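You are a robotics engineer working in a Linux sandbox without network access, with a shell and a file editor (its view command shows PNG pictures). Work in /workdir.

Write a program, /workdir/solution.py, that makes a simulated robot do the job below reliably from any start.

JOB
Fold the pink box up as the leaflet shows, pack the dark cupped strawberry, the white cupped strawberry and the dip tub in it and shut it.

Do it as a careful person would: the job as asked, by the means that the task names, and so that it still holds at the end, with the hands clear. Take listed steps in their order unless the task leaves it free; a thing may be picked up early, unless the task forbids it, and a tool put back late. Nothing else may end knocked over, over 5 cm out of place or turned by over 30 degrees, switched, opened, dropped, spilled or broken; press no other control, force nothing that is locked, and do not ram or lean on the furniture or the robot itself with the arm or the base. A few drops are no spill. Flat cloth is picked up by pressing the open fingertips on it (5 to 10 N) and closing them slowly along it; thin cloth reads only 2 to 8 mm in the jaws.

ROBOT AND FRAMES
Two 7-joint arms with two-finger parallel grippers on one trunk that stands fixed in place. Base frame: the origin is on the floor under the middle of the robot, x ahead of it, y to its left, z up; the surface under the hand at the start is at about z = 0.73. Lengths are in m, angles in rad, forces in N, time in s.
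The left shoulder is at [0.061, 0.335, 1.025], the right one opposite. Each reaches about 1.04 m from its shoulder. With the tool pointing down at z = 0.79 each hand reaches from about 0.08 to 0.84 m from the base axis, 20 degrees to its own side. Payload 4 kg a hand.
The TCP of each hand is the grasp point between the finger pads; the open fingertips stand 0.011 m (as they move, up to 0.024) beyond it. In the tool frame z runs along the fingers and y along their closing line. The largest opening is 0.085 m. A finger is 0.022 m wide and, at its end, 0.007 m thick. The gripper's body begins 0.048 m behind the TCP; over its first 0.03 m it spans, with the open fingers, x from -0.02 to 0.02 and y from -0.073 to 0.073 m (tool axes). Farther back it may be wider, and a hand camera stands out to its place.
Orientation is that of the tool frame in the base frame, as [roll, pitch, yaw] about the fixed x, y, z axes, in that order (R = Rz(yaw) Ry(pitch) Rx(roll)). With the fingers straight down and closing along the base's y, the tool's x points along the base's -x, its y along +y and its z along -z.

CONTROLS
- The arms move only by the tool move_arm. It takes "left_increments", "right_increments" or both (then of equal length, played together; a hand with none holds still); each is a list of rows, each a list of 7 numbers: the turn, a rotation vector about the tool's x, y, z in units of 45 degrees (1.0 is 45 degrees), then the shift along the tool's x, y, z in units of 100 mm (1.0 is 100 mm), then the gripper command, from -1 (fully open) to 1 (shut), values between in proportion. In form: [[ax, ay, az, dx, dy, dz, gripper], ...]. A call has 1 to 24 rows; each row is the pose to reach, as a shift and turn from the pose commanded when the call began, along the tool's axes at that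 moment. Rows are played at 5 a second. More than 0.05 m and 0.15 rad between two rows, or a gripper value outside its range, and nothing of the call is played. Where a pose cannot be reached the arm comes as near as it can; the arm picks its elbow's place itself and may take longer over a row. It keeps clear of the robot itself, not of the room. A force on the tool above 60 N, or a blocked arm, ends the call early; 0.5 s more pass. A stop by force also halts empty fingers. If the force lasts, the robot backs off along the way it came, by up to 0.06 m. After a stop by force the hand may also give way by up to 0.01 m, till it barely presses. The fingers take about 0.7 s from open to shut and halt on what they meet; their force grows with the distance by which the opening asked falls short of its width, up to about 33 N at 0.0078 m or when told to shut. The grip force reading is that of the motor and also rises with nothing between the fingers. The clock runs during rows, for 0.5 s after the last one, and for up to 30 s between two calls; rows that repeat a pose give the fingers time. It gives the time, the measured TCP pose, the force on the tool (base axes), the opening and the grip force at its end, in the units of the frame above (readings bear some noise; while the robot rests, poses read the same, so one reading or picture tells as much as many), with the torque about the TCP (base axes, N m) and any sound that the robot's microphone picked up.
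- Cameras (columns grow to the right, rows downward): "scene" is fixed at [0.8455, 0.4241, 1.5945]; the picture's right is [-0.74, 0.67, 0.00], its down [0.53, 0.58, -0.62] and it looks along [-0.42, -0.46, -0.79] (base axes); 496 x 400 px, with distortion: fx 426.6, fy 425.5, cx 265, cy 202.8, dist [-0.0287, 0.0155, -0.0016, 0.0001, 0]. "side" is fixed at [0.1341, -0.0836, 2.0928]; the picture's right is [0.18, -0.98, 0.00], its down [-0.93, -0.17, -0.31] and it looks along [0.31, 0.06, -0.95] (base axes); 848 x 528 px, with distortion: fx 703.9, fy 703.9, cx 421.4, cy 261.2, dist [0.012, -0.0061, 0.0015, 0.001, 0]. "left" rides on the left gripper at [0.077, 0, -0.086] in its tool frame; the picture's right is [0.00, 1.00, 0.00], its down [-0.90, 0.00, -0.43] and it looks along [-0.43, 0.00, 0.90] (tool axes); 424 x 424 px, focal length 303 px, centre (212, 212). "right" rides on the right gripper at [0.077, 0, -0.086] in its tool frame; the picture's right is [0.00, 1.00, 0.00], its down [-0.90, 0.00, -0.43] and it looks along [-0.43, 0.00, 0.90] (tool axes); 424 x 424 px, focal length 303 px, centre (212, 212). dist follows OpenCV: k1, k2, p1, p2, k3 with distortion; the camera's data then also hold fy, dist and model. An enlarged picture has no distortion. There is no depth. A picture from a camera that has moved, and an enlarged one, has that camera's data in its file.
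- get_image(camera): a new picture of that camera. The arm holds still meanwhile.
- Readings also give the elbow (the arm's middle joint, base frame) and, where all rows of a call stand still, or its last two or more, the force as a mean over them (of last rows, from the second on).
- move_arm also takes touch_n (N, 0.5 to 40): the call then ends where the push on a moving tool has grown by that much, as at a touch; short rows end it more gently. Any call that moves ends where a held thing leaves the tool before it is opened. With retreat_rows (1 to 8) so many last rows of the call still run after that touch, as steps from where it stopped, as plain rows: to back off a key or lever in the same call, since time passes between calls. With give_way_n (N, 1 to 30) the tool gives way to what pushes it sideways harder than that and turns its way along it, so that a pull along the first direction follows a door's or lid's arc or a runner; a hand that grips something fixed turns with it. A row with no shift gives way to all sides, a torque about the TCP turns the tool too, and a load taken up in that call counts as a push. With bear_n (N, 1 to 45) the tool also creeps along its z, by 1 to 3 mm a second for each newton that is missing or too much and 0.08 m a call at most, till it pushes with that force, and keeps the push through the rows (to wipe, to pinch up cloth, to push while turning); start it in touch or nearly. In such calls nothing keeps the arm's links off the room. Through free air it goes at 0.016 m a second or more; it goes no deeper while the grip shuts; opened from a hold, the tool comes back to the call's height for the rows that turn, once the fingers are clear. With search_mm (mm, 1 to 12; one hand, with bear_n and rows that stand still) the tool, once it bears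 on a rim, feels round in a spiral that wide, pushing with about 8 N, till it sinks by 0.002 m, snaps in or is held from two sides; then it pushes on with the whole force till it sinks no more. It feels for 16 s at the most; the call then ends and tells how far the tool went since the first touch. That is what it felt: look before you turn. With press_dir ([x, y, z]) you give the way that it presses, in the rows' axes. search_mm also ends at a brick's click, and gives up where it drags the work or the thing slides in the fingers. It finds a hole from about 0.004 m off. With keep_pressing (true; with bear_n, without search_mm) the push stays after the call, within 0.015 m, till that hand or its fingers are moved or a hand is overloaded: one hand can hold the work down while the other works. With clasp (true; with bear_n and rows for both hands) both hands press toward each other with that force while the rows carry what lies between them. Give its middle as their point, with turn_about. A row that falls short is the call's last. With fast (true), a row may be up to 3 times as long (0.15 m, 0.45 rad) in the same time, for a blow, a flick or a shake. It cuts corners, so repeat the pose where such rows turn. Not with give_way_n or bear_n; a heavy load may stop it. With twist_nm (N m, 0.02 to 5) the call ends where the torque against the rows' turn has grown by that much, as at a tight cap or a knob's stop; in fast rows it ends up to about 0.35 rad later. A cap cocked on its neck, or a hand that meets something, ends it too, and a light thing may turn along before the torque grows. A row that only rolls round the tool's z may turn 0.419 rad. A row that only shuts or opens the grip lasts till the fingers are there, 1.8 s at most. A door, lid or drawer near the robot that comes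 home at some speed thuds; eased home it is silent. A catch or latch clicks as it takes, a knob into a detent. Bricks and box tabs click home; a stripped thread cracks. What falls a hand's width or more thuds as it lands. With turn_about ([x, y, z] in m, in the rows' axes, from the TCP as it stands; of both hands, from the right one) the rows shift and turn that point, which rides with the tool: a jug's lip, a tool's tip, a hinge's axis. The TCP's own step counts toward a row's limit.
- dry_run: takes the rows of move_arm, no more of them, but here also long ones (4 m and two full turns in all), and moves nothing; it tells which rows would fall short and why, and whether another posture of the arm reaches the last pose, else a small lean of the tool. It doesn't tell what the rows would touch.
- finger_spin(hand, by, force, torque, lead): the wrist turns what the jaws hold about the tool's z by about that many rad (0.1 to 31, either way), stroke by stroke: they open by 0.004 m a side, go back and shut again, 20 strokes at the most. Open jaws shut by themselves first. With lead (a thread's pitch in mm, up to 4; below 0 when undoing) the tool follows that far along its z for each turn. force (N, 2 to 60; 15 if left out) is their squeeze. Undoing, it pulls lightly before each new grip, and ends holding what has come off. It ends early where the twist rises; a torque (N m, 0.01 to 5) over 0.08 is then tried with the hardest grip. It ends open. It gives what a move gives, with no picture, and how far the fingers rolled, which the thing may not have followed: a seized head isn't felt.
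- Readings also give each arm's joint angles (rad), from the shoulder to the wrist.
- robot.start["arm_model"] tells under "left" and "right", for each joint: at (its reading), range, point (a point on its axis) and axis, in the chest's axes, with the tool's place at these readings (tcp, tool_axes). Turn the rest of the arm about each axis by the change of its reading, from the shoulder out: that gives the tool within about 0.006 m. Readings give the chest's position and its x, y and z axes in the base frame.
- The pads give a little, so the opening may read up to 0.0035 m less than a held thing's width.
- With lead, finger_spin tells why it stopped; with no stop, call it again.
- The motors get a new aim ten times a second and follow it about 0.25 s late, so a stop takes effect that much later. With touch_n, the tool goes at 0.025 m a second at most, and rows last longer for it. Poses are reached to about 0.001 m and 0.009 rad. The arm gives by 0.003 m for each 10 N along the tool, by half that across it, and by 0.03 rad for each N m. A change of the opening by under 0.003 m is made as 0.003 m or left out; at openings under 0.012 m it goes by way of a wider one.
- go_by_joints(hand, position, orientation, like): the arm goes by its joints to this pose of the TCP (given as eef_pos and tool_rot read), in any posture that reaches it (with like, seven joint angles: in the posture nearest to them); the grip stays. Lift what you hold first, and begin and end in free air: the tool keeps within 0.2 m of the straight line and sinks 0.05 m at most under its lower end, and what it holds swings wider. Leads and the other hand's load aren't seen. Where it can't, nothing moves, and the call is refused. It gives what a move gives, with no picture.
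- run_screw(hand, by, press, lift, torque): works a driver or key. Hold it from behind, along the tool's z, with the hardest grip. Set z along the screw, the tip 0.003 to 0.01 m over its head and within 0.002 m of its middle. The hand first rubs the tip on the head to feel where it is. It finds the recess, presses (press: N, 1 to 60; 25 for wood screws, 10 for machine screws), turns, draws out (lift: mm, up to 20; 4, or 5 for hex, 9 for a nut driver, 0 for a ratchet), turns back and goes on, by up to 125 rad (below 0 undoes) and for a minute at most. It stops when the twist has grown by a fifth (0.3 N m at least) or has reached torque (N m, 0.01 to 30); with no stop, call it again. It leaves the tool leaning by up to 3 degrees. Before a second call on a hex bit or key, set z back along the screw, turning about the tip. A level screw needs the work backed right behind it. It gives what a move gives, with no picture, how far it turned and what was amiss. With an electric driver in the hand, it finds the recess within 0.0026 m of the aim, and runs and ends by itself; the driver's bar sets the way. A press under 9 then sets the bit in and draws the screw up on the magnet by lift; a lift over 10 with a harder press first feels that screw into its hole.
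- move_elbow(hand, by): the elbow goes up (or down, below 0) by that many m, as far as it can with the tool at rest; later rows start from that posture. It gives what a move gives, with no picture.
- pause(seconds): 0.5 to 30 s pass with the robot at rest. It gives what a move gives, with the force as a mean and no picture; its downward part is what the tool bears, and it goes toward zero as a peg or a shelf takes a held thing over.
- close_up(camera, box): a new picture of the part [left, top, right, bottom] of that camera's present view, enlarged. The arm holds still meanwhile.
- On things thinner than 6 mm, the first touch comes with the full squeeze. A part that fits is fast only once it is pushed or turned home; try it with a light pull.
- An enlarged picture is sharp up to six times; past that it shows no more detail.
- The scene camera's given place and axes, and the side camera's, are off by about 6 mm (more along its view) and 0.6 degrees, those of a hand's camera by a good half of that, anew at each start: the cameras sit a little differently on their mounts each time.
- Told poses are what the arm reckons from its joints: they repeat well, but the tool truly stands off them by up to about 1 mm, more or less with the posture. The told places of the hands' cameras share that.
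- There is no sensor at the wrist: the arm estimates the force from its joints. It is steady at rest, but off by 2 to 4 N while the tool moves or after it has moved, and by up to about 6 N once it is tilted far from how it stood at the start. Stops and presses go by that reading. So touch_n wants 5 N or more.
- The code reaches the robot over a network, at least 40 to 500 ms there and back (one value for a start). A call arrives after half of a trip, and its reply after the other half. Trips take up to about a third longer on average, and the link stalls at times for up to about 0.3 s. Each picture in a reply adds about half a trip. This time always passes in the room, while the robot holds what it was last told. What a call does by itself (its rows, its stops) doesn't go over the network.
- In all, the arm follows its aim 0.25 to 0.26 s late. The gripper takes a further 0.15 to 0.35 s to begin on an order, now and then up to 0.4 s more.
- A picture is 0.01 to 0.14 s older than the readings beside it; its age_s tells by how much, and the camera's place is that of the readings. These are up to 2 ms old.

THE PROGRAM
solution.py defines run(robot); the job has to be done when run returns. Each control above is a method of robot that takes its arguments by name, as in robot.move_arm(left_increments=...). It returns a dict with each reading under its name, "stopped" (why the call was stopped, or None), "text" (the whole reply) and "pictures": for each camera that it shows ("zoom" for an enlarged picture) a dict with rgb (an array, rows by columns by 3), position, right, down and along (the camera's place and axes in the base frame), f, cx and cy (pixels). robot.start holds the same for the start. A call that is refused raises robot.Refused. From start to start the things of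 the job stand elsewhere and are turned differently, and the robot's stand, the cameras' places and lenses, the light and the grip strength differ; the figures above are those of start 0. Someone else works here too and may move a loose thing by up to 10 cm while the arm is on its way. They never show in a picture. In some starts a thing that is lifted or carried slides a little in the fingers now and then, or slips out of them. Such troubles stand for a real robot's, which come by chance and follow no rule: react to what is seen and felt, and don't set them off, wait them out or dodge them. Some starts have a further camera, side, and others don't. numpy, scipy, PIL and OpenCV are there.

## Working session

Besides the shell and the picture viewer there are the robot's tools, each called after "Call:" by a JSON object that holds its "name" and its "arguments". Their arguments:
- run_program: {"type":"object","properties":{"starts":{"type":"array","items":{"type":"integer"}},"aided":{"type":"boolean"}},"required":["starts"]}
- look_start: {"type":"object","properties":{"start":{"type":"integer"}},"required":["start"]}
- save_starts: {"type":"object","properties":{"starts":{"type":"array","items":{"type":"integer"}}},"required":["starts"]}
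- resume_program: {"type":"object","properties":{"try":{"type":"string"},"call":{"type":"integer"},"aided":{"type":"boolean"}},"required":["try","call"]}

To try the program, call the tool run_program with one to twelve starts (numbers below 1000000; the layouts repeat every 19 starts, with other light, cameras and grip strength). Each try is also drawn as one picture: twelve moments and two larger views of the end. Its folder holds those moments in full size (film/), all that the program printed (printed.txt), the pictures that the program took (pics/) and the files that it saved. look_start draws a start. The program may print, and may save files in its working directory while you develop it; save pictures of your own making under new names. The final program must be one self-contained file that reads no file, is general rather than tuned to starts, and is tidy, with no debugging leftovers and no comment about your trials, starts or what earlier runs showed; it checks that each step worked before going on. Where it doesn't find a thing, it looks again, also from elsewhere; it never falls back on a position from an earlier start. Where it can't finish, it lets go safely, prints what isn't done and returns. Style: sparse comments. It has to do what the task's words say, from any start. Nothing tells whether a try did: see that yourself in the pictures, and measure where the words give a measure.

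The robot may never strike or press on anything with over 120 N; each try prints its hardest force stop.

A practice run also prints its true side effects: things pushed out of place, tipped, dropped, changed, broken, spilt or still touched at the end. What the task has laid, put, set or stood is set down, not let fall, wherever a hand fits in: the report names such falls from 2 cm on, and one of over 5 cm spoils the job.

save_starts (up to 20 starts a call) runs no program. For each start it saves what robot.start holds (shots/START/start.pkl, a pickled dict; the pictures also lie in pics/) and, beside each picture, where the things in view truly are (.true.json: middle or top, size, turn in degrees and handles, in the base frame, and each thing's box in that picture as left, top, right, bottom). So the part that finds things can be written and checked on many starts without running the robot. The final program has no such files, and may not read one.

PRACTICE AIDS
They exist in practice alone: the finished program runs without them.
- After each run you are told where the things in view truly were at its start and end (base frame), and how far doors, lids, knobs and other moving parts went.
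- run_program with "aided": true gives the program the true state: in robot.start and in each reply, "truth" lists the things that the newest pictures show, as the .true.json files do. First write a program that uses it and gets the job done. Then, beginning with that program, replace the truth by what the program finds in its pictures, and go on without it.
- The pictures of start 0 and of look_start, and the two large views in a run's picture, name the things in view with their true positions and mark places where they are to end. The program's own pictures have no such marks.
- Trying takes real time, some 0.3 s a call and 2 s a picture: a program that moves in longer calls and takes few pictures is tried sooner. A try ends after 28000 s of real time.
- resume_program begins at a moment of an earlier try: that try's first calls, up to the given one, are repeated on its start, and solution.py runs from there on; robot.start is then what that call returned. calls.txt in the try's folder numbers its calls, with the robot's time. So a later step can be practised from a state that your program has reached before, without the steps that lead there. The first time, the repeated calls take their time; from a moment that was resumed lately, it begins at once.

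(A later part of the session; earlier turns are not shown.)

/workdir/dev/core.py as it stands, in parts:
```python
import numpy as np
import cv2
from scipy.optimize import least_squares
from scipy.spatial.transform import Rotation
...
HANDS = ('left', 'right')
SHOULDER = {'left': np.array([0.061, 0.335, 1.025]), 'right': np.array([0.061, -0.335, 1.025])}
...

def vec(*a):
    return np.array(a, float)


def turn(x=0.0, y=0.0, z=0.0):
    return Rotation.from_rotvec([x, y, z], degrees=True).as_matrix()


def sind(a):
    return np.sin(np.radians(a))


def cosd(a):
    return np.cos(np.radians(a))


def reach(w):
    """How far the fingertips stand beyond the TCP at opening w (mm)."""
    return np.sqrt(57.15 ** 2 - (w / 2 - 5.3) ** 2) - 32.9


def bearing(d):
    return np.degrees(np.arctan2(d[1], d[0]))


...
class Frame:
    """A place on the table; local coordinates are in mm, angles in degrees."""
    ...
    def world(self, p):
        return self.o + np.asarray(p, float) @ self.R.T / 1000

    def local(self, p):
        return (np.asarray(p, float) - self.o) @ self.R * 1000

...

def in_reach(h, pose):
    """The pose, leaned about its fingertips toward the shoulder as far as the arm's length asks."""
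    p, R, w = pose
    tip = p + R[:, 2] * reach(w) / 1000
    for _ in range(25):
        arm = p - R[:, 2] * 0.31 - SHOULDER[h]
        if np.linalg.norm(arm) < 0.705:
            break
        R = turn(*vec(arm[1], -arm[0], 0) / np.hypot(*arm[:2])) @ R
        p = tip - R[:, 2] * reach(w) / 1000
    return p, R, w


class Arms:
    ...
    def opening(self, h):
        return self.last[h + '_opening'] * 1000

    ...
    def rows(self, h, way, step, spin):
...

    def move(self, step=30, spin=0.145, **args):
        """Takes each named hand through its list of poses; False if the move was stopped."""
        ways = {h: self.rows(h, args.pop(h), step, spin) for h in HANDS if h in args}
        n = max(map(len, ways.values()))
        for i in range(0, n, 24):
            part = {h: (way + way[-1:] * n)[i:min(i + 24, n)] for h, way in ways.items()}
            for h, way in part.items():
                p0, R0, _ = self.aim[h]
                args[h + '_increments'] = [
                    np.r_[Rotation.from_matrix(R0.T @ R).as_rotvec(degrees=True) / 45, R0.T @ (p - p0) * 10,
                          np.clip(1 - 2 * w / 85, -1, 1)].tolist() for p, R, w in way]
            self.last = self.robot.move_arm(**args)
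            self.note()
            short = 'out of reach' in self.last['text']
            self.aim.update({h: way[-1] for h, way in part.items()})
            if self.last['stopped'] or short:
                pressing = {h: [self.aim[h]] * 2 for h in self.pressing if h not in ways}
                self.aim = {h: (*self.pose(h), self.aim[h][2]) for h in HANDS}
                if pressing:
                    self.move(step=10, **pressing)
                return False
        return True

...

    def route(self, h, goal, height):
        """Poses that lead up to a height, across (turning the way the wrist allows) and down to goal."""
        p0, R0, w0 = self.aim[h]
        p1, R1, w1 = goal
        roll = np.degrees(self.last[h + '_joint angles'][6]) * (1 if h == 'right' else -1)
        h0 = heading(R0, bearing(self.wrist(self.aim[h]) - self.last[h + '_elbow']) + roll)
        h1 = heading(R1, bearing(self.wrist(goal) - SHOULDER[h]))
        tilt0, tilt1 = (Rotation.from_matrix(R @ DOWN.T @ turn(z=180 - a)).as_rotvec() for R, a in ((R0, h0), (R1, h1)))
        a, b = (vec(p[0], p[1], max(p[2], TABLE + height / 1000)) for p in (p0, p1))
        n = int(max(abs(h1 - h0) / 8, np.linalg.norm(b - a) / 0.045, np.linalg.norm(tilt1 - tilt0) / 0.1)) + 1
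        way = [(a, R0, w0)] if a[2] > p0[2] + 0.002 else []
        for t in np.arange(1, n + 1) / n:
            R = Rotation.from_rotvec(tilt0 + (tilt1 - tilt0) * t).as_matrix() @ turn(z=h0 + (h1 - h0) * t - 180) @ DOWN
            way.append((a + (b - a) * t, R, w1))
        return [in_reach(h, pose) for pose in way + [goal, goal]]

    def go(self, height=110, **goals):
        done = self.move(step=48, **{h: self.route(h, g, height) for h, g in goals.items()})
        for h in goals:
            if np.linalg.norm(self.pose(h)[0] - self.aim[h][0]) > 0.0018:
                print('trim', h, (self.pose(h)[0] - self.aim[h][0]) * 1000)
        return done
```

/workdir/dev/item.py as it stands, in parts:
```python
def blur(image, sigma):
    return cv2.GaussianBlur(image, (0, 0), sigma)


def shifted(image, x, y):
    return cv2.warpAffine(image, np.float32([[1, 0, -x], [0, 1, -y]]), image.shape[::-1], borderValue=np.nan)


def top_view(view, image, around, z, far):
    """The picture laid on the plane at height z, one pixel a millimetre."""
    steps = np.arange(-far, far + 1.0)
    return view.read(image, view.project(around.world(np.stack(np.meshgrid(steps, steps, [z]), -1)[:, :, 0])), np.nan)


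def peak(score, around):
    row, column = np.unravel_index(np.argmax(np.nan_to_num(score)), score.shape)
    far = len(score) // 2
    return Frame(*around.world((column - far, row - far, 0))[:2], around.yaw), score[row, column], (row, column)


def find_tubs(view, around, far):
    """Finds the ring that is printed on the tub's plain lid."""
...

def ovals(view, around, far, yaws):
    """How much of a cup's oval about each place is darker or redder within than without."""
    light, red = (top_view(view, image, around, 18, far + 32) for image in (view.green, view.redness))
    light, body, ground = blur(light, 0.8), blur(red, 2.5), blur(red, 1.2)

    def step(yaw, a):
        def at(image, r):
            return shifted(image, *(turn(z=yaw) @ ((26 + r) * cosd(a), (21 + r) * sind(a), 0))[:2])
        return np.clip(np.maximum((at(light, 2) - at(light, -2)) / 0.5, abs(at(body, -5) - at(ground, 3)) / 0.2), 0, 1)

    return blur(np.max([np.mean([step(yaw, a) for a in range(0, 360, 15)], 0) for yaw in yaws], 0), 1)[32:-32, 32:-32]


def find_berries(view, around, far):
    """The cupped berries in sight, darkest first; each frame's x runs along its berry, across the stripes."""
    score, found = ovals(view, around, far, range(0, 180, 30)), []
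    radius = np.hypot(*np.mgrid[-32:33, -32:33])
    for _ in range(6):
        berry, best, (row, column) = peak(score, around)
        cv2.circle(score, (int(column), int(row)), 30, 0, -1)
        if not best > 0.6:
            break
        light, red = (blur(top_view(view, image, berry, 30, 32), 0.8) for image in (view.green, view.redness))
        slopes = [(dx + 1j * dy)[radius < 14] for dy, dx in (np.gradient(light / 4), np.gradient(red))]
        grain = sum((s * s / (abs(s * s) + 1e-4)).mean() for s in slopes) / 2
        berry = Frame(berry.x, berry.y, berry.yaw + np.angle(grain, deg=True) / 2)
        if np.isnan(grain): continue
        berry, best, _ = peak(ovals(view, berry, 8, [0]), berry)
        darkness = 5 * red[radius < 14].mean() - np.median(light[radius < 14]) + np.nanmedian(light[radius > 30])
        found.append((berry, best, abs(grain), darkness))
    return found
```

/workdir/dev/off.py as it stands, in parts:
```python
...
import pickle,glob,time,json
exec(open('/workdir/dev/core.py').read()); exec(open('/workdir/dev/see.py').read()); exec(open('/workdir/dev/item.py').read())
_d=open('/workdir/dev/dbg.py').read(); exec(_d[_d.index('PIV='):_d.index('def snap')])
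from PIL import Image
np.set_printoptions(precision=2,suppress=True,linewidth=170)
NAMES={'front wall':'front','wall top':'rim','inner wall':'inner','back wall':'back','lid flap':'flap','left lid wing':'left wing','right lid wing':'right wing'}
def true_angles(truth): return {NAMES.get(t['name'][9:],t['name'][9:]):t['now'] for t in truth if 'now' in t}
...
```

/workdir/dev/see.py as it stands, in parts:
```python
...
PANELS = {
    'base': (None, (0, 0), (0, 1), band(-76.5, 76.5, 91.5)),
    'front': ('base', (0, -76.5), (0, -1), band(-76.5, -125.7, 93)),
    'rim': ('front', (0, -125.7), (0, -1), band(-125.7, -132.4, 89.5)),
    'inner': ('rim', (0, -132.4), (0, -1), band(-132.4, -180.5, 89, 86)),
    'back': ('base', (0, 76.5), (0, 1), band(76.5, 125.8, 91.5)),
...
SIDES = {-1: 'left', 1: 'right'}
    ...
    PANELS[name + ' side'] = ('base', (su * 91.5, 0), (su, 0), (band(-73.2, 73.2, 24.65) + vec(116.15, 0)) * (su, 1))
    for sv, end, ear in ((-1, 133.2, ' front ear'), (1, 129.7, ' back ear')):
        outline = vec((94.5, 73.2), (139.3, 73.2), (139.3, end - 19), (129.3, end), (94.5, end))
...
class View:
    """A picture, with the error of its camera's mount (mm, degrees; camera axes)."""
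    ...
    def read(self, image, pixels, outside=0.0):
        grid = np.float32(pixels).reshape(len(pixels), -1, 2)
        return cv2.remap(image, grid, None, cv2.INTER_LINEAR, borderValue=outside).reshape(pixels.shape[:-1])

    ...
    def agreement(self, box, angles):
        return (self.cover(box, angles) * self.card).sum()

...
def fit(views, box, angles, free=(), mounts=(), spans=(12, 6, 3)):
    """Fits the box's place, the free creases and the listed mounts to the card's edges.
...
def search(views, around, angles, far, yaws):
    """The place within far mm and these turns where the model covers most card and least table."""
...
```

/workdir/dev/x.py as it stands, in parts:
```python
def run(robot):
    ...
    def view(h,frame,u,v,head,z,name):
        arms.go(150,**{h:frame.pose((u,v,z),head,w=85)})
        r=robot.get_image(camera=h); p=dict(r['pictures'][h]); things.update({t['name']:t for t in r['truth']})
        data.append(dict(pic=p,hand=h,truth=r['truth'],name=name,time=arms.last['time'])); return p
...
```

```bash
cd /workdir && mkdir -p dev/old && cp dev/core.py dev/fold.py dev/dbg.py dev/x.py dev/see.py dev/old/ && python3 - <<'E'
s=open('dev/core.py').read()
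s=s.replace("import numpy as np\nimport cv2\n","import re\n\nimport cv2\nimport numpy as np\n")
s=s.replace('''

def vec(*a):''','''

class Halt(Exception):
    """A move did not go as meant; the step can be tried again."""


class Stuck(Exception):
    """The job cannot go on."""


def vec(*a):''')
a=s.index('    def move(self'); b=s.index('    def route(')
s=s[:a]+'''    def move(self, step=30, spin=0.145, carrying=False, **args):
        """Takes each named hand through its list of poses. True if touch_n ended the move."""
        ways = {h: self.rows(h, args.pop(h), step, spin) for h in HANDS if h in args}
        done, n = 0, max(map(len, ways.values()))
        while done < n:
            part = {h: (way + way[-1:] * n)[done:min(done + 24, n)] for h, way in ways.items()}
            for h, way in part.items():
                p0, R0, _ = self.aim[h]
                args[h + '_increments'] = [
                    np.r_[Rotation.from_matrix(R0.T @ R).as_rotvec(degrees=True) / 45, R0.T @ (p - p0) * 10,
                          np.clip(1 - 2 * w / 85, -1, 1)].tolist() for p, R, w in way]
            self.last = self.robot.move_arm(**args)
            self.note()
            why = self.last['stopped'] or ''.join(re.findall(r'out of reach.*', self.last['text'])[:1])
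            if not why:
                self.aim.update({h: way[-1] for h, way in part.items()})
                done += 24
                continue
            # A stop makes the measured poses the commanded ones, which takes the press off a holding hand.
            row = int((re.findall(r'row (\\d+)', why) or [1])[0])
            self.aim.update({h: way[min(row, len(way)) - 1] for h, way in part.items()})
            presses = {h: [self.aim[h]] * 2 for h in self.pressing if h not in ways}
            miss = max(np.linalg.norm(self.pose(h)[0] - self.aim[h][0]) for h in ways)
            self.aim = {h: (*self.pose(h), self.aim[h][2]) for h in HANDS}
            if presses:
                self.move(step=10, **presses)
            if 'as much as was asked' in why:
                return True
            if not ('left the tool' in why and not carrying or 'out of reach' in why and miss < 0.004):
                raise Halt(why)
            done += row
        return False

    def wait(self, seconds):
        self.last = self.robot.pause(seconds=seconds)

    def note(self):
        pass

    def tip(self, h, frame):
        p, R = self.pose(h)
        return frame.local(p + R[:, 2] * reach(self.opening(h)) / 1000)

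    def wrist(self, pose):
        return pose[0] - pose[1][:, 2] * 0.31

'''+s[b:]
a=s.index('    def go(self')
s=s[:a]+'''    def go(self, height=110, carrying=False, **goals):
        self.move(step=48, carrying=carrying, **{h: self.route(h, goal, height) for h, goal in goals.items()})

    def lower(self, h, pose, **args):
        """Goes to a pose where nothing should be in the way, feeling for it."""
        if self.move(touch_n=10, **{h: [pose]}, **args):
            raise Halt('something is in the way')
'''
open('dev/core.py','w').write(s)

s=open('dev/item.py').read()
s=s[:s.index('def ovals')]+'''def ovals(view, around, far, yaws):
    """How much of a cup's oval about each place is darker within than without, or of another tint."""
    light, red, card = (top_view(view, image, around, 18, far + 32) for image in (view.green, view.redness, view.card))
    light, body, ground, sign = blur(light, 0.8), blur(red, 2.5), blur(red, 1.2), np.where(blur(card, 1.5) > 0.5, -1.0, 1.0)

    def step(yaw, a):
        def at(image, r):
            return shifted(image, *(turn(z=yaw) @ ((26 + r) * cosd(a), (21 + r) * sind(a), 0))[:2])

        return np.clip(np.maximum((at(light, 2) - at(light, -2)) / 0.5, (at(body, -5) - at(ground, 3)) * at(sign, 5) / 0.2), 0, 1)

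    return blur(np.max([np.mean([step(yaw, a) for a in range(0, 360, 15)], 0) for yaw in yaws], 0), 1)[32:-32, 32:-32]


def find_berries(view, around, far):
    """The cupped berries in sight, darkest first; each frame's x runs along its berry, across the stripes."""
    score, found = ovals(view, around, far, range(0, 180, 30)), []
    radius, tubs = np.hypot(*np.mgrid[-32:33, -32:33]), find_tubs(view, around, far + 20)
    for _ in range(8):
        berry, best, (row, column) = peak(score, around)
        cv2.circle(score, (int(column), int(row)), 30, 0, -1)
        if not best > 0.58:
            break
        light, red = (blur(top_view(view, image, berry, 30, 32), 0.8) for image in (view.green, view.redness))
        slopes = [(dx + 1j * dy)[radius < 14] for dy, dx in (np.gradient(light / 4), np.gradient(red))]
        grain = sum((s * s / (abs(s * s) + 1e-4)).mean() for s in slopes) / 2
        if not abs(grain) > 0.19 or any(apart(tub, berry) < 32 for tub in tubs):
            continue
        berry = Frame(berry.x, berry.y, berry.yaw + np.angle(grain, deg=True) / 2)
        berry, best, _ = peak(ovals(view, berry, 8, [0]), berry)
        darkness = 5 * red[radius < 14].mean() - np.median(light[radius < 14]) + np.nanmedian(light[radius > 30])
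        if best > 0.62:
            found.append((-darkness, len(found), berry))
    return [berry for *_, berry in sorted(found)]
'''
open('dev/item.py','w').write(s)
s=open('dev/core.py').read()
s=s.replace('''

def in_reach(''','''

def apart(a, b):
    return np.linalg.norm(a.o - b.o) * 1000


def in_reach(''')
open('dev/core.py','w').write(s)
E
cat > dev/fold.py <<'E'


def hold(arms, box, h, at, head, lean):
    """Presses the shut fingertips on the card with about 40 N and no sideways push."""
    tip = vec(*at, 3 + 9 * sind(np.hypot(*lean)))

    def pose(shift):
        return box.pose(tip + shift, head, lean)

    arms.go(**{h: pose((0, 0, 58))})
    arms.lower(h, pose((0, 0, 4)))
    arms.pressing[h] = pose((0, 0, 0))
    back = box.local(SHOULDER[h])[:2] - at
    shift = vec(*back / np.linalg.norm(back) * 3, -15)
    for _ in range(2):
        arms.move(step=6, **{h: [pose(shift)] * 3})
        force = box.R.T @ arms.force(h)
        if force[2] < 8:
            raise Halt('nothing under the holding hand')
        shift = (shift + vec(*np.clip(force[:2] * 0.5, -4, 4), 0)) * min(40 / force[2], -42 / shift[2])
    arms.move(step=6, **{h: [pose(shift)] * 2})


def let_go(arms):
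    for h in list(arms.pressing):
        p, R, w = arms.pressing.pop(h)
        arms.move(step=8, **{h: [(p, R, w), (p, R, w), (p + (0, 0, 0.012), R, w)]})


def raise_panel(arms, box, h, hinge, out, length, head, angle, push):
    """Lifts a flat panel by friction on its edge (with push), takes it anew from below and bends it to angle."""
    hinge, out, low, depth = vec(*hinge), vec(*out), -1.3, 11

    def pad(r, z, w=45.0):
        return box.pose((*(hinge + out * r), z), head, out * 4.5, w, out * w / 2)

    arms.go(**{h: pad(length + 5, 58, 75)})
    if push:
        arms.lower(h, pad(length + 5, 8, 75))
        arms.move(step=4, **{h: [pad(length + 4, low + 0.6, 75), pad(length + 1, low, 75)] + [pad(length - 4, low, 75)] * 2})
        edge = (arms.tip(h, box)[:2] - hinge) @ out + 37.5
        print('   edge', round(edge, 1), box.R.T @ arms.force(h), arms.tip(h, box))
        way = [pad(edge - push / 2, low, 75), pad(edge - push, low, 75)]
        for a in np.r_[0:30:3, 30:56:5]:
            r = edge - push * np.interp(a, (20, 50), (1, 0.5))
            way.append(pad(r * cosd(a), low + r * sind(a), 75))
        arms.move(**{h: way})
        print('   lifted', box.R.T @ arms.force(h), arms.tip(h, box))
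        arms.move(step=12, **{h: [pad(length * cosd(30) + 2, length * sind(50), 70), pad(length + 3, length * sind(35), 62)]})
    way = [pad(length + 3, 2, 55)]
    way += [pad(length * cosd(a) + 1.5 * sind(a), max(2, length * sind(a) + 1.5 - depth)) for a in range(18, 91, 8)]
    r = length - depth
    over = [pad(r * cosd(a) + 1.5 * sind(a), r * sind(a) + 1.5 - 1.5 * cosd(a))
            for a in np.linspace(90, angle, int(angle - 70) // 11)[1:]]
    arms.move(step=12, **{h: way + over})
    arms.wait(5 if angle > 120 else 0.5)
    print('   bent', box.R.T @ arms.force(h), arms.tip(h, box))
    arms.move(**{h: over[-2::-2] + [pad(10, r + 2), pad(14, length + 12)]})


def turn_ear(arms, box, h, su, sv, head, start):
    """Sweeps the shut fingers round an ear's upright hinge."""
    def at(a, z=10):
        along, normal = vec(-su * sind(a), sv * cosd(a)), vec(su * cosd(a), sv * sind(a))
        half = 7 * abs(normal[0]) + 11 * abs(normal[1])
        tip = vec(su * 92.5, sv * 73.2) + along * 40 + normal * (half + 1.5)
        return in_reach(h, box.pose((*tip, z), head, normal * np.interp(a, (70, 110), (0, 12))))

    arms.go(**{h: at(start, 60)})
    arms.lower(h, at(start))
    arms.move(step=16, **{h: [at(a) for a in np.linspace(start + 20, 158, 18)]})
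    arms.wait(3)
    arms.move(step=16, **{h: [at(a) for a in np.linspace(158, 75, 5)[1:]] + [at(75, 62)]})


def nudge_side(arms, box, h, su, deep):
    def at(u, z):
        return in_reach(h, box.pose((su * u, -50, z), 270))

    arms.go(70, **{h: at(116, 60)})
    arms.move(step=10, **{h: [at(116, 34), at(101, 34)] + [at(96 - deep, 34)] * 3 + [at(110, 36), at(112, 62)]})


def raise_front(arms, box, h, push):
    """Lifts the front panel by friction on its far edge, in three strokes as its creases give."""
    out, length, low = vec(0, -1), 103.5, -1.3

    def pad(r, z, tilt, w=82.0):
        return box.pose((0, -76.5 - r, z + 7 * sind(tilt) - 0.6), 360, out * tilt, w, out * w / 2)

    def arc(top, overlap, tilt):
        way = [pad(edge + 4, low + 0.6, tilt), pad(edge + 1, low, tilt), pad(edge - push, low, tilt)]
        for a in np.r_[0:15:2, 15:top + 1:4]:
            r = edge - push * np.interp(a, (40, 85), (1, 0))
            way.append(pad(r * cosd(a), low + max(0, r * sind(a) - overlap), tilt, np.interp(a, (50, 85), (82, 45))))
        return way

    arms.go(**{h: pad(length + 4, 50, 3.5)})
    arms.lower(h, pad(length + 4, 6, 3.5))
    arms.move(step=5, **{h: [pad(length + 3, low + 0.6, 3.5), pad(length + 1, low, 3.5)] + [pad(length - 5, low, 3.5)] * 2})
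    edge = -76.5 - arms.tip(h, box)[1] + 41
    print('   edge', round(edge, 1), box.R.T @ arms.force(h), arms.tip(h, box))
    arms.move(step=8, **{h: arc(35, 0, 3.5)[2:] + [pad(edge + 4, 45, 6), pad(edge + 4, 12, 6)]})
    arms.move(step=8, **{h: arc(47, 1, 6)})
    arms.move(step=16, **{h: [pad(edge * cosd(35) + 6, 66, 8), pad(edge + 4, 35, 8), pad(edge + 4, 10, 8)]})
    arms.move(step=10, **{h: arc(91, 10, 8)})
    arms.wait(2)
    arms.move(step=16, **{h: [pad(r, z, 8, 45) for r, z in ((30, 92), (60, 88), (90, 88))]})


def roll_front(arms, box, h):
    """Pushes the front panel up and over the ears, and pinches its two walls together."""
    def inner(v, z, w=0.0):
        return box.pose((0, v, z), 360, w=w, off=(0, w / 2))

    def outer(w, z=3.5):
        return box.pose((0, -78, z), 360, w=w, off=(0, -w / 2))

    arms.go(**{h: inner(-179, 90)})
    way = [inner(-179, 52)] + [inner(-85 - 103.5 * cosd(a), max(52, 103.5 * sind(a) - 19)) for a in range(35, 91, 5)]
    way += [inner(-85 + 45 * sind(a), 56 + 29 * cosd(a)) for a in range(10, 91, 10)]
    arms.move(step=16, **{h: way})
    arms.move(step=3, **{h: [inner(-40, 56, 48)]})
    arms.move(step=4, **{h: [inner(-41, 42, 48), inner(-43, 32, 44), inner(-45, 24, 40), inner(-47, 13, 38), inner(-48, 3.5, 36)]})
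    print('   down', box.R.T @ arms.force(h), arms.tip(h, box))
    arms.move(step=1.5, **{h: [outer(28), outer(18), outer(8)]})
    for w in (0, 8, 20):
        arms.move(**{h: [(*outer(9)[:2], w)]})
        print('   pinch', box.R.T @ arms.force(h), arms.tip(h, box), round(arms.opening(h), 1))
    arms.move(step=10, **{h: [(*outer(9, 70)[:2], 20)]})


def press_rim(arms, box, h):
    """Presses the tabs into their slots. True if they click, or if the rim stands as low as they let it."""
    arms.go(70, **{h: box.pose((0, -72, 62), 360)})
    arms.move(step=4, **{h: [box.pose((0, -72, 38), 360)]})
    home = 'click' in arms.last['text'] or 48 < arms.tip(h, box)[2] < 52
    print('   rim', box.R.T @ arms.force(h), arms.tip(h, box))
    arms.move(step=8, **{h: [box.pose((0, -72, 70), 360)]})
    return home


def on_lid(wall, lid, s, d=0.0):
    """(v, z) of the point s along the lid from its crease and d below its middle plane."""
    slope = wall + lid
    return vec(76.5 + 49.3 * cosd(wall) + s * cosd(slope) - d * sind(slope),
               1.5 + 49.3 * sind(wall) + s * sind(slope) + d * cosd(slope))


def lift_lid(arms, box, h):
    """Takes the lid by its flap and bends it up far enough for the fingers to get under it."""
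    def grip(a, w, above=12):
        lean = a + 11
        return box.pose((0, *on_lid(a, 0, 143.2) + above * vec(-sind(lean), cosd(lean))), 360, (0, -lean), w)

    arms.go(**{h: grip(0, 40, 50)})
    arms.move(step=10, **{h: [grip(0, 40)] * 2})
    arms.move(step=4, **{h: [grip(0, 0)] * 3})
    arms.move(step=12, **{h: [grip(a, 0) for a in range(3, 43, 3)]})
    arms.wait(2)
    arms.move(step=12, **{h: [grip(a, 0) for a in range(38, 21, -4)]})
    arms.move(**{h: [grip(22, 30)]})
    arms.move(step=15, **{h: [grip(22, 30, 60)]})


def raise_lid(arms, box, h):
    """Pushes the lid up from behind till the back wall stands and the lid's own crease has given."""
    def behind(wall, lid, lean):
        m = min(lean, 90 - wall - lid)
        v, z = on_lid(wall, lid, 143.2, -1.5) - 22 * vec(sind(m), cosd(m))
        return box.pose((0, v, max(z, 4 + 22 * sind(lean))), 90, (0, lean), off=(0, -11))

    arms.go(150, **{h: box.pose((0, 285, 20), 90, (0, 35), off=(0, -11))})
    arms.move(step=14, **{h: [behind(a, 8, np.interp(a, (10, 50, 90), (35, 20, 10))) for a in range(2, 91, 4)]})
    arms.move(step=12, **{h: [behind(90, a, 10) for a in range(12, 37, 4)]})
    arms.wait(4)
    way = [behind(90 - a, 36 - a / 2, 10) for a in range(8, 49, 8)]
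    arms.move(step=20, **{h: way + [box.pose((0, 250, 200), 90, (0, 10))] * 2})


def tuck_wings(arms, box, wall, lid):
    """Each hand folds a wing in with its front finger and pushes the lid on with its rear one."""
    def at(wall, lid, u, w, ahead=0.0, deepest=24.0):
        poses = {}
        for h, su in (('left', 1), ('right', -1)):
            lean = (su * 14, su * 4)
            across = vec(-su * sind(20), cosd(20), 0)
            rear = turn(-lean[1], lean[0]) @ across * w
            d = min(deepest, rear[1] * sind(wall + lid) - rear[2] * cosd(wall + lid) - 1.5)
            v, z = on_lid(wall, lid, 102, d)
            corner = -across[:2] * w / 2 - vec(su * cosd(20), sind(20)) * 11
            poses[h] = box.pose((su * u, v - ahead, z), 360 + su * 20, lean, w, corner)
        return poses

    def move(poses, step):
        arms.move(step=step, **{h: [p[h] for p in poses] for h in HANDS})
        print('   tuck', *[x for h in HANDS for x in (box.R.T @ arms.force(h), arms.tip(h, box))])

    arms.go(250, **at(wall, lid, 128, 80, 0, 18))
    move([at(wall, lid, 82, 80, 0, 18)] * 2, 5)
    move([at(a, np.interp(a, (45, 60, 80), (16, 20, 30)), 82, np.interp(a, (45, 60, 75), (70, 46, 31)))
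          for a in range(50, 81, 5) if a > wall], 12)
    move([at(83, 34, 82, 31, 1), at(86, 38, 82, 31, 3), at(88, 42, 82, 31, 4), at(90, 46, 83, 31, 6)], 6)
    move([at(90, 51, 85, 31, 8), at(90, 56, 87, 31, 9)] + [at(90, 60, 91, 31, 9)] * 2, 6)
    move([at(90, 54, 100, 44, 9, 12), at(90, 54, 130, 44, 9, 12)], 6)


def shut_lid(arms, box):
    """The left hand lowers the lid while the right keeps the flap behind the front wall."""
    def top(lid, deep=0.0):
        return box.pose((0, *on_lid(90, lid, 105, deep - 1.5 - 22 * max(0, sind(lid - 70)))), 90, (0, 20), off=(0, -11))

    def front(v):
        return box.pose((0, v, 58), 270, (0, -30), off=(0, 11))

    arms.go(190, left=top(50), right=front(-105))
    arms.move(step=5, left=[top(a) for a in (55, 60, 64, 68, 68)])
    arms.move(step=5, right=[front(-75), front(-61), front(-61)])
    arms.move(step=5, left=[top(a) for a in (72, 75, 78, 78)])
    arms.move(step=8, right=[front(-100)])
    arms.move(step=5, left=[top(a) for a in (82, 86, 90, 90)])
    arms.move(step=3, left=[top(90, 3)] * 3)
    print('   shut', box.R.T @ arms.force('left'), arms.tip('left', box))
    arms.move(step=4, left=[top(90, -6), top(90, -12)])
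    arms.move(step=15, left=[top(90, -100)])
E
cat > dev/job.py <<'E'


ROOM = Frame(0, 0, 0)
OTHER = {'left': 'right', 'right': 'left'}
# Places to look from: u, v, heading of the camera, height.
BEHIND, BEFORE, OVER_LID, OVER_BOX = (0, 130, 450, 210), (0, -110, 270, 210), (0, 290, 450, 210), (0, -30, 270, 210)
SURVEY = ((520, -270, 270, 280), (520, -270, 340, 280), (420, -250, 230, 280), (600, -200, 300, 260), (450, -380, 270, 280))
# Name, finder, width, height of the fingertips on it, place in the box.
THINGS = (('the dark strawberry', find_berries, 41.6, 10, (50, 14)),
          ('the white strawberry', find_berries, 41.6, 10, (-50, 14)),
          ('the dip tub', find_tubs, 48, 14, (0, -12)))


class Job:
    def __init__(self, robot):
        self.robot, self.arms = robot, Arms(robot)
        self.box, self.angles, self.held_at = None, {}, None
        self.mounts = {h: np.zeros(6) for h in HANDS}

    def tries(self, what, count=4):
        yield from range(count)
        raise Stuck(what)

    def attempt(self, move, *args):
        """Runs a move; if it is halted, opens the fingers a little and draws the working hands up."""
        arms = self.arms
        try:
            return move(*args) or False
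        except Halt as why:
            print('Halted:', why)
            free = [h for h in HANDS if h not in arms.pressing]
            arms.move(**{h: [(*arms.aim[h][:2], min(85, arms.opening(h) + 12 * (arms.last[h + '_gripper_force'] > 3)))] for h in free})
            arms.move(step=10, **{h: [(arms.aim[h][0] + (0, 0, 0.03), *arms.aim[h][1:])] for h in free})
            return None

    def view(self, h, frame, spot):
        u, v, head, z = spot
        self.arms.go(min(z + 40, 230), **{h: frame.pose((u, v, z), head, w=85)})
        return View(self.robot.get_image(camera=h)['pictures'][h], self.mounts[h])

    def park(self, h):
        self.arms.go(260, **{h: ROOM.pose((420, 420, 290), 420, w=85) if h == 'left' else ROOM.pose((420, -300, 280), 300, w=85)})

    def find_blank(self):
        """Finds the flat blank, and with it how each hand's camera sits on its mount."""
        views = [View(picture) for picture in self.robot.start['pictures'].values()]
        spots = {'left': ((0, -80, 270, 160), (0, 230, 270, 200), (0, 230, 450, 140)),
                 'right': ((0, 90, 430, 160), (0, -100, 430, 200), (0, -110, 270, 140))}
        self.box = search(views, Frame(0.48, 0.03, 0), {}, 220, range(-48, 49, 8))
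        self.park('right')
        for h in HANDS:
            for _ in self.tries('the blank is not found'):
                self.mounts[h][:] = 0
                views = [self.view(h, self.box, spot) for spot in spots[h]]
                rough = search(views, self.box, {}, 112, range(-24, 25, 8))
                self.box, _, share = fit(views, rough, {}, mounts=[self.mounts[h]], spans=(16, 8, 4, 3))
                self.report('cal', share)
                if share > 0.5:
                    break
                views = [views[-1], View(self.robot.get_image(camera='scene')['pictures']['scene'])]
                self.box = search(views, Frame(0.48, 0.03, 0), {}, 220, range(-48, 49, 8))
            if h == 'left':
                self.arms.go(200, left=self.box.pose((0, 330, 210), 450, w=85))

    def look(self, h, spot, expect={}):
        """Finds the box anew, and measures the creases that are expected to have new angles."""
        for n in self.tries('the box is not found again'):
            view = self.view(h, self.box, spot + vec(0, 0, 0, 25 * n))
            expected = {**self.angles, **expect}
            fits = [measure(view, place, expected, expect)
                    for place in (self.box, search([view], self.box, expected, 112, range(-24, 25, 8)))]
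            box, angles, share = max(fits, key=lambda found: found[2])
            moved = apart(box, self.box)
            if share > 0.35:
                self.box, self.angles = box, angles
            self.report('look', share, expect)
            if share > 0.45 and moved < 25:
                return view

    def steady(self, h, at, lean, spot, expect={}):
        """Has h hold the card down at a place, which the other hand checks from spot."""
        for _ in self.tries('the box cannot be held down'):
            if h not in self.arms.pressing or np.linalg.norm(self.box.local(self.held_at)[:2] - at) > 8:
                let_go(self.arms)
                self.look(OTHER[h], spot, expect)
                if self.attempt(hold, self.arms, self.box, h, at, 90 if h == 'left' else 270, lean) is None:
                    let_go(self.arms)
                    continue
                self.held_at = self.box.world((*at, 0))
                self.report('hold', self.box.R.T @ self.arms.force(h))
            self.look(OTHER[h], spot, expect)
            if np.linalg.norm(self.box.local(self.held_at)[:2] - at) <= 8:
                return

    def crease(self, name, rests, held, hinge, out, length, head, bend, push):
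        """Bends a flat panel so far that it springs back to the first of the angles in rests."""
        self.steady('right', *held)
        for n in self.tries(f'the {name} does not stay up'):
            flat = self.angles.get(name, 0) < 14
            self.attempt(raise_panel, self.arms, self.box, 'left', hinge, out, length, head, bend, flat * (push + n))
            self.steady('right', *held, rests)
            if self.angles[name] > rests[name] - 14:
                return

    def raise_sides(self):
        for su, side in SIDES.items():
            rests = {side + ' side': 90, side + ' back ear': -35, side + ' front ear': -35}
            self.crease(side + ' side', rests, ((su * 15, -40), (0, -25), BEHIND), (su * 91.5, 35), (su, 0), 49.3, 90, 171, 9)

    def turn_ears(self):
        for h, sv, end, held in (('left', 1, 'back', ((0, -40), (0, -25), BEHIND)), ('right', -1, 'front', ((0, 32), (0, 25), BEFORE))):
            self.steady(OTHER[h], *held)
            for su in (sv, -sv):
                side, ear = SIDES[su] + ' side', f'{SIDES[su]} {end} ear'
                for _ in self.tries(f'the {ear} does not stay in'):
                    self.attempt(turn_ear, self.arms, self.box, h, su, sv, 180 - sv * 90, -75)
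                    self.steady(OTHER[h], *held, {side: 84, ear: 90})
                    if self.angles[ear] > 60:
                        break
        for su in (1, -1):
            side = SIDES[su] + ' side'
            for n in self.tries(f'the {side} does not stand upright'):
                self.attempt(nudge_side, self.arms, self.box, 'right', su, 2 * n)
                self.steady('left', *held, {side: 91})
                if self.angles[side] > 87:
                    break

    def lock_front(self):
        held = ('left', (0, 32), (0, 25), BEFORE)
        for n in self.tries('the front wall does not stay up'):
            self.attempt(raise_front, self.arms, self.box, 'right', 5 + n)
            self.steady(*held, {'front': 45})
            if self.angles['front'] > 35:
                break
        for _ in self.tries('the front wall does not lock', 3):
            self.attempt(roll_front, self.arms, self.box, 'right')
            home = self.attempt(press_rim, self.arms, self.box, 'right') or self.attempt(press_rim, self.arms, self.box, 'right')
            self.angles.update(rim=90 * home, inner=89 * home)
            self.steady(*held, {'front': 89})
            if home and self.angles['front'] > 80:
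                break

    def crease_lid(self):
        for su, side in SIDES.items():
            wing = side + ' wing'
            self.crease(wing, {wing: 48}, ((15, 160), (0, -22), OVER_LID), (su * 87, 225), (su, 0), 41.5, 90, 102, 11)
        self.crease('flap', {'flap': 88}, ((-25, 190), (-10, -22), OVER_LID), (40, 269), (0, 1), 40, 360, 158, 12)

    def open_lid(self):
        held = ('right', (0, -35), (0, -25))
        self.steady(*held, (0, 200, 450, 210))
        for _ in self.tries('the lid does not stay up', 3):
            if self.angles.get('back', 0) < 6:
                self.attempt(lift_lid, self.arms, self.box, 'left')
            self.attempt(raise_lid, self.arms, self.box, 'left')
            self.steady(*held, (0, 300, 450, 270), {'back': 45, 'lid': 16})
            if self.angles['back'] > 33:
                break
        let_go(self.arms)
        self.park('left')

    def inside(self, thing):
        return (abs(self.box.local(thing.o)[:2]) < (90, 72)).all()

    def hover(self, finder, width):
        """Brings the open hand over the next thing, looking again till the thing lies where it was seen."""
        for spot in SURVEY:
            found = [t for t in finder(self.view('right', ROOM, spot), Frame(spot[0] / 1000, spot[1] / 1000, 0), 200) if not self.inside(t)]
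            for _ in range(3):
                if not found:
                    break
                thing = found[0]
                middle = bearing(thing.o - SHOULDER['right']) - 55
                thing = Frame(thing.x, thing.y, middle if finder is find_tubs else (thing.yaw - middle + 90) % 180 - 90 + middle)
                found = sorted(finder(self.view('right', thing, (-25, 0, 0, 90)), thing, 45), key=lambda t: apart(t, thing))
                self.report('item', found, thing)
                if found and apart(found[0], thing) < 10:
                    twist = 0 if finder is find_tubs else (found[0].yaw - thing.yaw + 90) % 180 - 90
                    return Frame(found[0].x, found[0].y, thing.yaw + twist)

    def carry(self, thing, width, z, place):
        arms = self.arms

        def at(frame, point, w):
            return (*in_reach('right', frame.pose(point, 0, w=width))[:2], w)

        arms.move(right=[at(thing, (0, 0, 60), width + 16)] * 2)
        arms.lower('right', at(thing, (0, 0, z), width + 16))
        arms.move(right=[at(thing, (0, 0, z), width - 5)])
        if abs(arms.opening('right') - width) > 4:
            raise Halt('the grip does not fit')
        arms.go(80, carrying=True, right=at(self.box, (*place, 66), width - 5))
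        arms.move(step=10, carrying=True, right=[at(self.box, (*place, z + 16), width - 5)])
        arms.move(touch_n=6, carrying=True, right=[at(self.box, (*place, z - 2), width - 5)])
        self.report('set', arms.tip('right', self.box), arms.opening('right'), arms.force('right'))
        p, R, _ = arms.aim['right']
        arms.move(right=[(p, R, width + 12)])
        arms.move(step=15, right=[(p + (0, 0, 0.07), R, width + 12)])

    def pack(self):
        self.look('right', OVER_BOX)
        for i, (name, finder, width, z, place) in enumerate(THINGS):
            for _ in self.tries(name + ' is not in the box'):
                thing = self.hover(finder, width)
                if thing:
                    self.attempt(self.carry, thing, width, z, place)
                view = self.look('right', OVER_BOX)
                packed = [t for t in finder(view, self.box, 80) if self.inside(t)]
                self.report('packed', [self.box.local(t.o)[:2] for t in packed])
                if len(packed) >= sum(t[1] is finder for t in THINGS[:i + 1]):
                    break

    def shut(self):
        arms, spot = self.arms, (0, -90, 270, 210)
        for _ in self.tries('the wings are not tucked in', 3):
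            arms.go(250, right=self.box.pose((-130, -60, 250), 340))
            self.attempt(tuck_wings, arms, self.box, self.angles['back'], self.angles['lid'])
            arms.go(250, left=self.box.pose((130, 200, 250), 380))
            self.angles.update({'left wing': 89, 'right wing': 89})
            self.look('right', spot, {'back': 90, 'lid': 60})
            if self.angles['back'] + self.angles['lid'] > 135:
                break
        for _ in self.tries('the lid is not shut', 3):
            self.attempt(shut_lid, arms, self.box)
            self.look('left', (0, 230, 450, 170), {'lid': 90})
            if self.angles['lid'] > 86:
                break

    def report(self, *args):
        pass


def run(robot):
    job = Job(robot)
    steps = [('find the blank', job.find_blank), ('raise the sides', job.raise_sides), ('turn the ears in', job.turn_ears),
             ('lock the front wall', job.lock_front), ('crease wings and flap', job.crease_lid), ('raise the lid', job.open_lid),
             ('pack the box', job.pack), ('shut the box', job.shut)]
    try:
        while steps:
            steps[0][1]()
            steps.pop(0)
    except (Stuck, Halt, robot.Refused) as why:
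        print(f'Stopped: {why}. Not done: {", ".join(name for name, _ in steps)}.')
    let_go(job.arms)
    for h in HANDS:
        job.park(h)
E
cat >> dev/see.py <<'E'


def measure(view, box, angles, names):
    """As fit, but first tries each named crease at all its angles, with a leaning to the one expected."""
    for name in names:
        def merit(a):
            return view.agreement(box, {**angles, name: a}) - 1.5 * abs(a - angles[name])

        angles = {**angles, name: max(np.arange(-70 if 'ear' in name else 0, 111, 5.0), key=merit)}
    return fit([view], box, angles, list(names))
E
cat > dev/dbg.py <<'E'


import pickle, builtins
from PIL import Image
np.set_printoptions(precision=1, suppress=True, linewidth=170)
def print(*a):
    with open('log.txt','a') as f: builtins.print(*a,file=f)
    if str(a[0]).startswith(('Stopped','Halted')): builtins.print(*a)
KNOWN=('stops so far','time','left','right','chest')
def _note(self):
    for l in self.last['text'].split('\n'):
        if (not l.startswith(KNOWN) or 'hand' in l[:12]) and 'hardest press' not in l: print('   >>',self.last['time'],l[:110])
Arms.note=_note
PIV={'pink box back wall':(0,76.5),'pink box front wall':(0,-76.5),'pink box left side':(-91.5,0),'pink box right side':(91.5,0)}
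def true_box(truth,prev=None):
    A=[];Bq=[]
    th={t['name']:t for t in truth}
    for n,q in PIV.items():
        if n in th: A.append(q); Bq.append(th[n]['pivot'][:2])
    if 'pink box' in th: A.append((0,0)); Bq.append(th['pink box']['centre'][:2])
    for n,q in (('pink box lid',125.8),('pink box lid flap',269)):
        if n in th and abs(th[n]['pivot'][2]-0.7315)<0.002: A.append((0,q)); Bq.append(th[n]['pivot'][:2])
    if len(A)<2: return prev
    A=np.array(A)/1000;Bq=np.array(Bq); a=A-A.mean(0); b=Bq-Bq.mean(0)
    yaw=np.arctan2((a[:,0]*b[:,1]-a[:,1]*b[:,0]).sum(),(a*b).sum())
    c=Bq.mean(0)-turn(z=np.degrees(yaw))[:2,:2]@A.mean(0)
    return Frame(c[0],c[1],np.degrees(yaw))
def snap(): pass
NAMES={'front wall':'front','wall top':'rim','inner wall':'inner','back wall':'back','lid flap':'flap','left lid wing':'left wing','right lid wing':'right wing'}
def short(n): return ''.join(w[0] for w in n.split()) if ' ' in n else n
LAST={}; NV=[0]
_view=Job.view
def view_(self,h,frame,spot):
    get=self.robot.get_image
    class R:
        def get_image(_,camera):
            r=get(camera=camera); LAST['truth']=r.get('truth'); NV[0]+=1
            pickle.dump(dict(pic=dict(r['pictures'][camera]),hand=h,truth=r.get('truth'),mount=self.mounts[h].copy(),angles=dict(self.angles),box=self.box and (self.box.x,self.box.y,self.box.yaw),time=r.get('time')),open(f'v{NV[0]:03d}.pkl','wb'))
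            return r
    robot=self.robot; self.robot=R()
    try: return _view(self,h,frame,spot)
    finally: self.robot=robot
Job.view=view_
def report_(self,what,*a):
    T=LAST.get('truth') or []; head=f"{self.arms.last['time']:.0f} v{NV[0]} {what}"
    if what in('look','cal'):
        tb=true_box(T); ta={NAMES.get(t['name'][9:],t['name'][9:]):t['now'] for t in T if 'now' in t}
        e=np.r_[tb.local(self.box.o)[:2],self.box.yaw-tb.yaw] if tb else ''
        ex=a[1] if len(a)>1 else {}
        print(head,f'{a[0]:.2f}','box',np.r_[self.box.x*1000,self.box.y*1000,self.box.yaw],'err',e,' '.join(f"{short(n)}={self.angles.get(n,0):.0f}/{ta.get(n,np.nan):.0f}" for n in PANELS if n in ex or abs(ta.get(n,self.angles.get(n,0))-self.angles.get(n,0))>4))
    elif what=='item':
        things=[t for t in T if 'straw' in t['name'] or 'dip' in t['name']]
        for f in a[0][:1]:
            if things:
                t=min(things,key=lambda t:np.linalg.norm(f.o[:2]-t['centre'][:2])); print(head,t['name'],'err',f.local(t['centre'])[:2],round((f.yaw-t['yaw'])%180-90),'step',round(apart(f,a[1]),1))
            else: print(head,f.o*1000,round(f.yaw),'step',round(apart(f,a[1]),1))
        if not a[0]: print(head,'none')
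    else: print(head,*a)
Job.report=report_
E
cat > dev/b.sh <<'E'
cd /workdir; cat dev/core.py dev/see.py dev/item.py dev/fold.py dev/job.py dev/dbg.py $1 > solution.py; python3 -m py_compile solution.py; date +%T
E
sh dev/b.sh; python3 -c "import pyflakes" 2>&1
```

```text
02:55:05
Traceback (most recent call last):
  File "<string>", line 1, in <module>
    import pyflakes
ModuleNotFoundError: No module named 'pyflakes'
```

```bash
cd /workdir && python3 - <<'E'
s=open('dev/core.py').read()
a=s.index('            # A stop makes'); b=s.index('            if not (\'left the tool\'')
s=s[:a]+'''            row = int((re.findall(r'row (\\d+)', why) or [1])[0])
            wanted = {**self.aim, **{h: way[min(row, len(way)) - 1] for h, way in part.items()}}
            touched = 'as much as was asked' in why
            # A stop makes the measured poses the commanded ones, which takes the press off a holding hand.
            eased = [h for h in self.pressing if h not in ways and self.force(h)[2] < 20]
            for h in HANDS:
                p, R = self.pose(h)
                if touched and h in ways:
                    line = wanted[h][0] - self.aim[h][0]
                    p, R = self.aim[h][0] + line * (line @ (p - self.aim[h][0])) / (line @ line + 1e-12), wanted[h][1]
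                if h in ways or h in eased or h not in self.pressing:
                    self.aim[h] = p, R, wanted[h][2]
            if eased:
                self.move(step=10, **{h: [wanted[h]] * 2 for h in eased})
            if touched:
                return True
            miss = max(np.linalg.norm(self.aim[h][0] - wanted[h][0]) for h in ways)
'''+s[b:]
open('dev/core.py','w').write(s)
s=open('dev/dbg.py').read()
s+='''_go=Arms.go
def go_(self,*a,**k):
    _go(self,*a,**k)
    for h in HANDS:
        if h in k and np.linalg.norm(self.pose(h)[0]-self.aim[h][0])>0.0018: print('   trim',h,(self.pose(h)[0]-self.aim[h][0])*1000)
Arms.go=go_
'''
open('dev/dbg.py','w').write(s)
E
sh dev/b.sh; sed -i "s/_d\[_d.index('PIV='):_d.index('def snap')\]/_d[_d.index('PIV='):_d.index('def snap')]/" dev/off.py
```

```text
02:55:25
```

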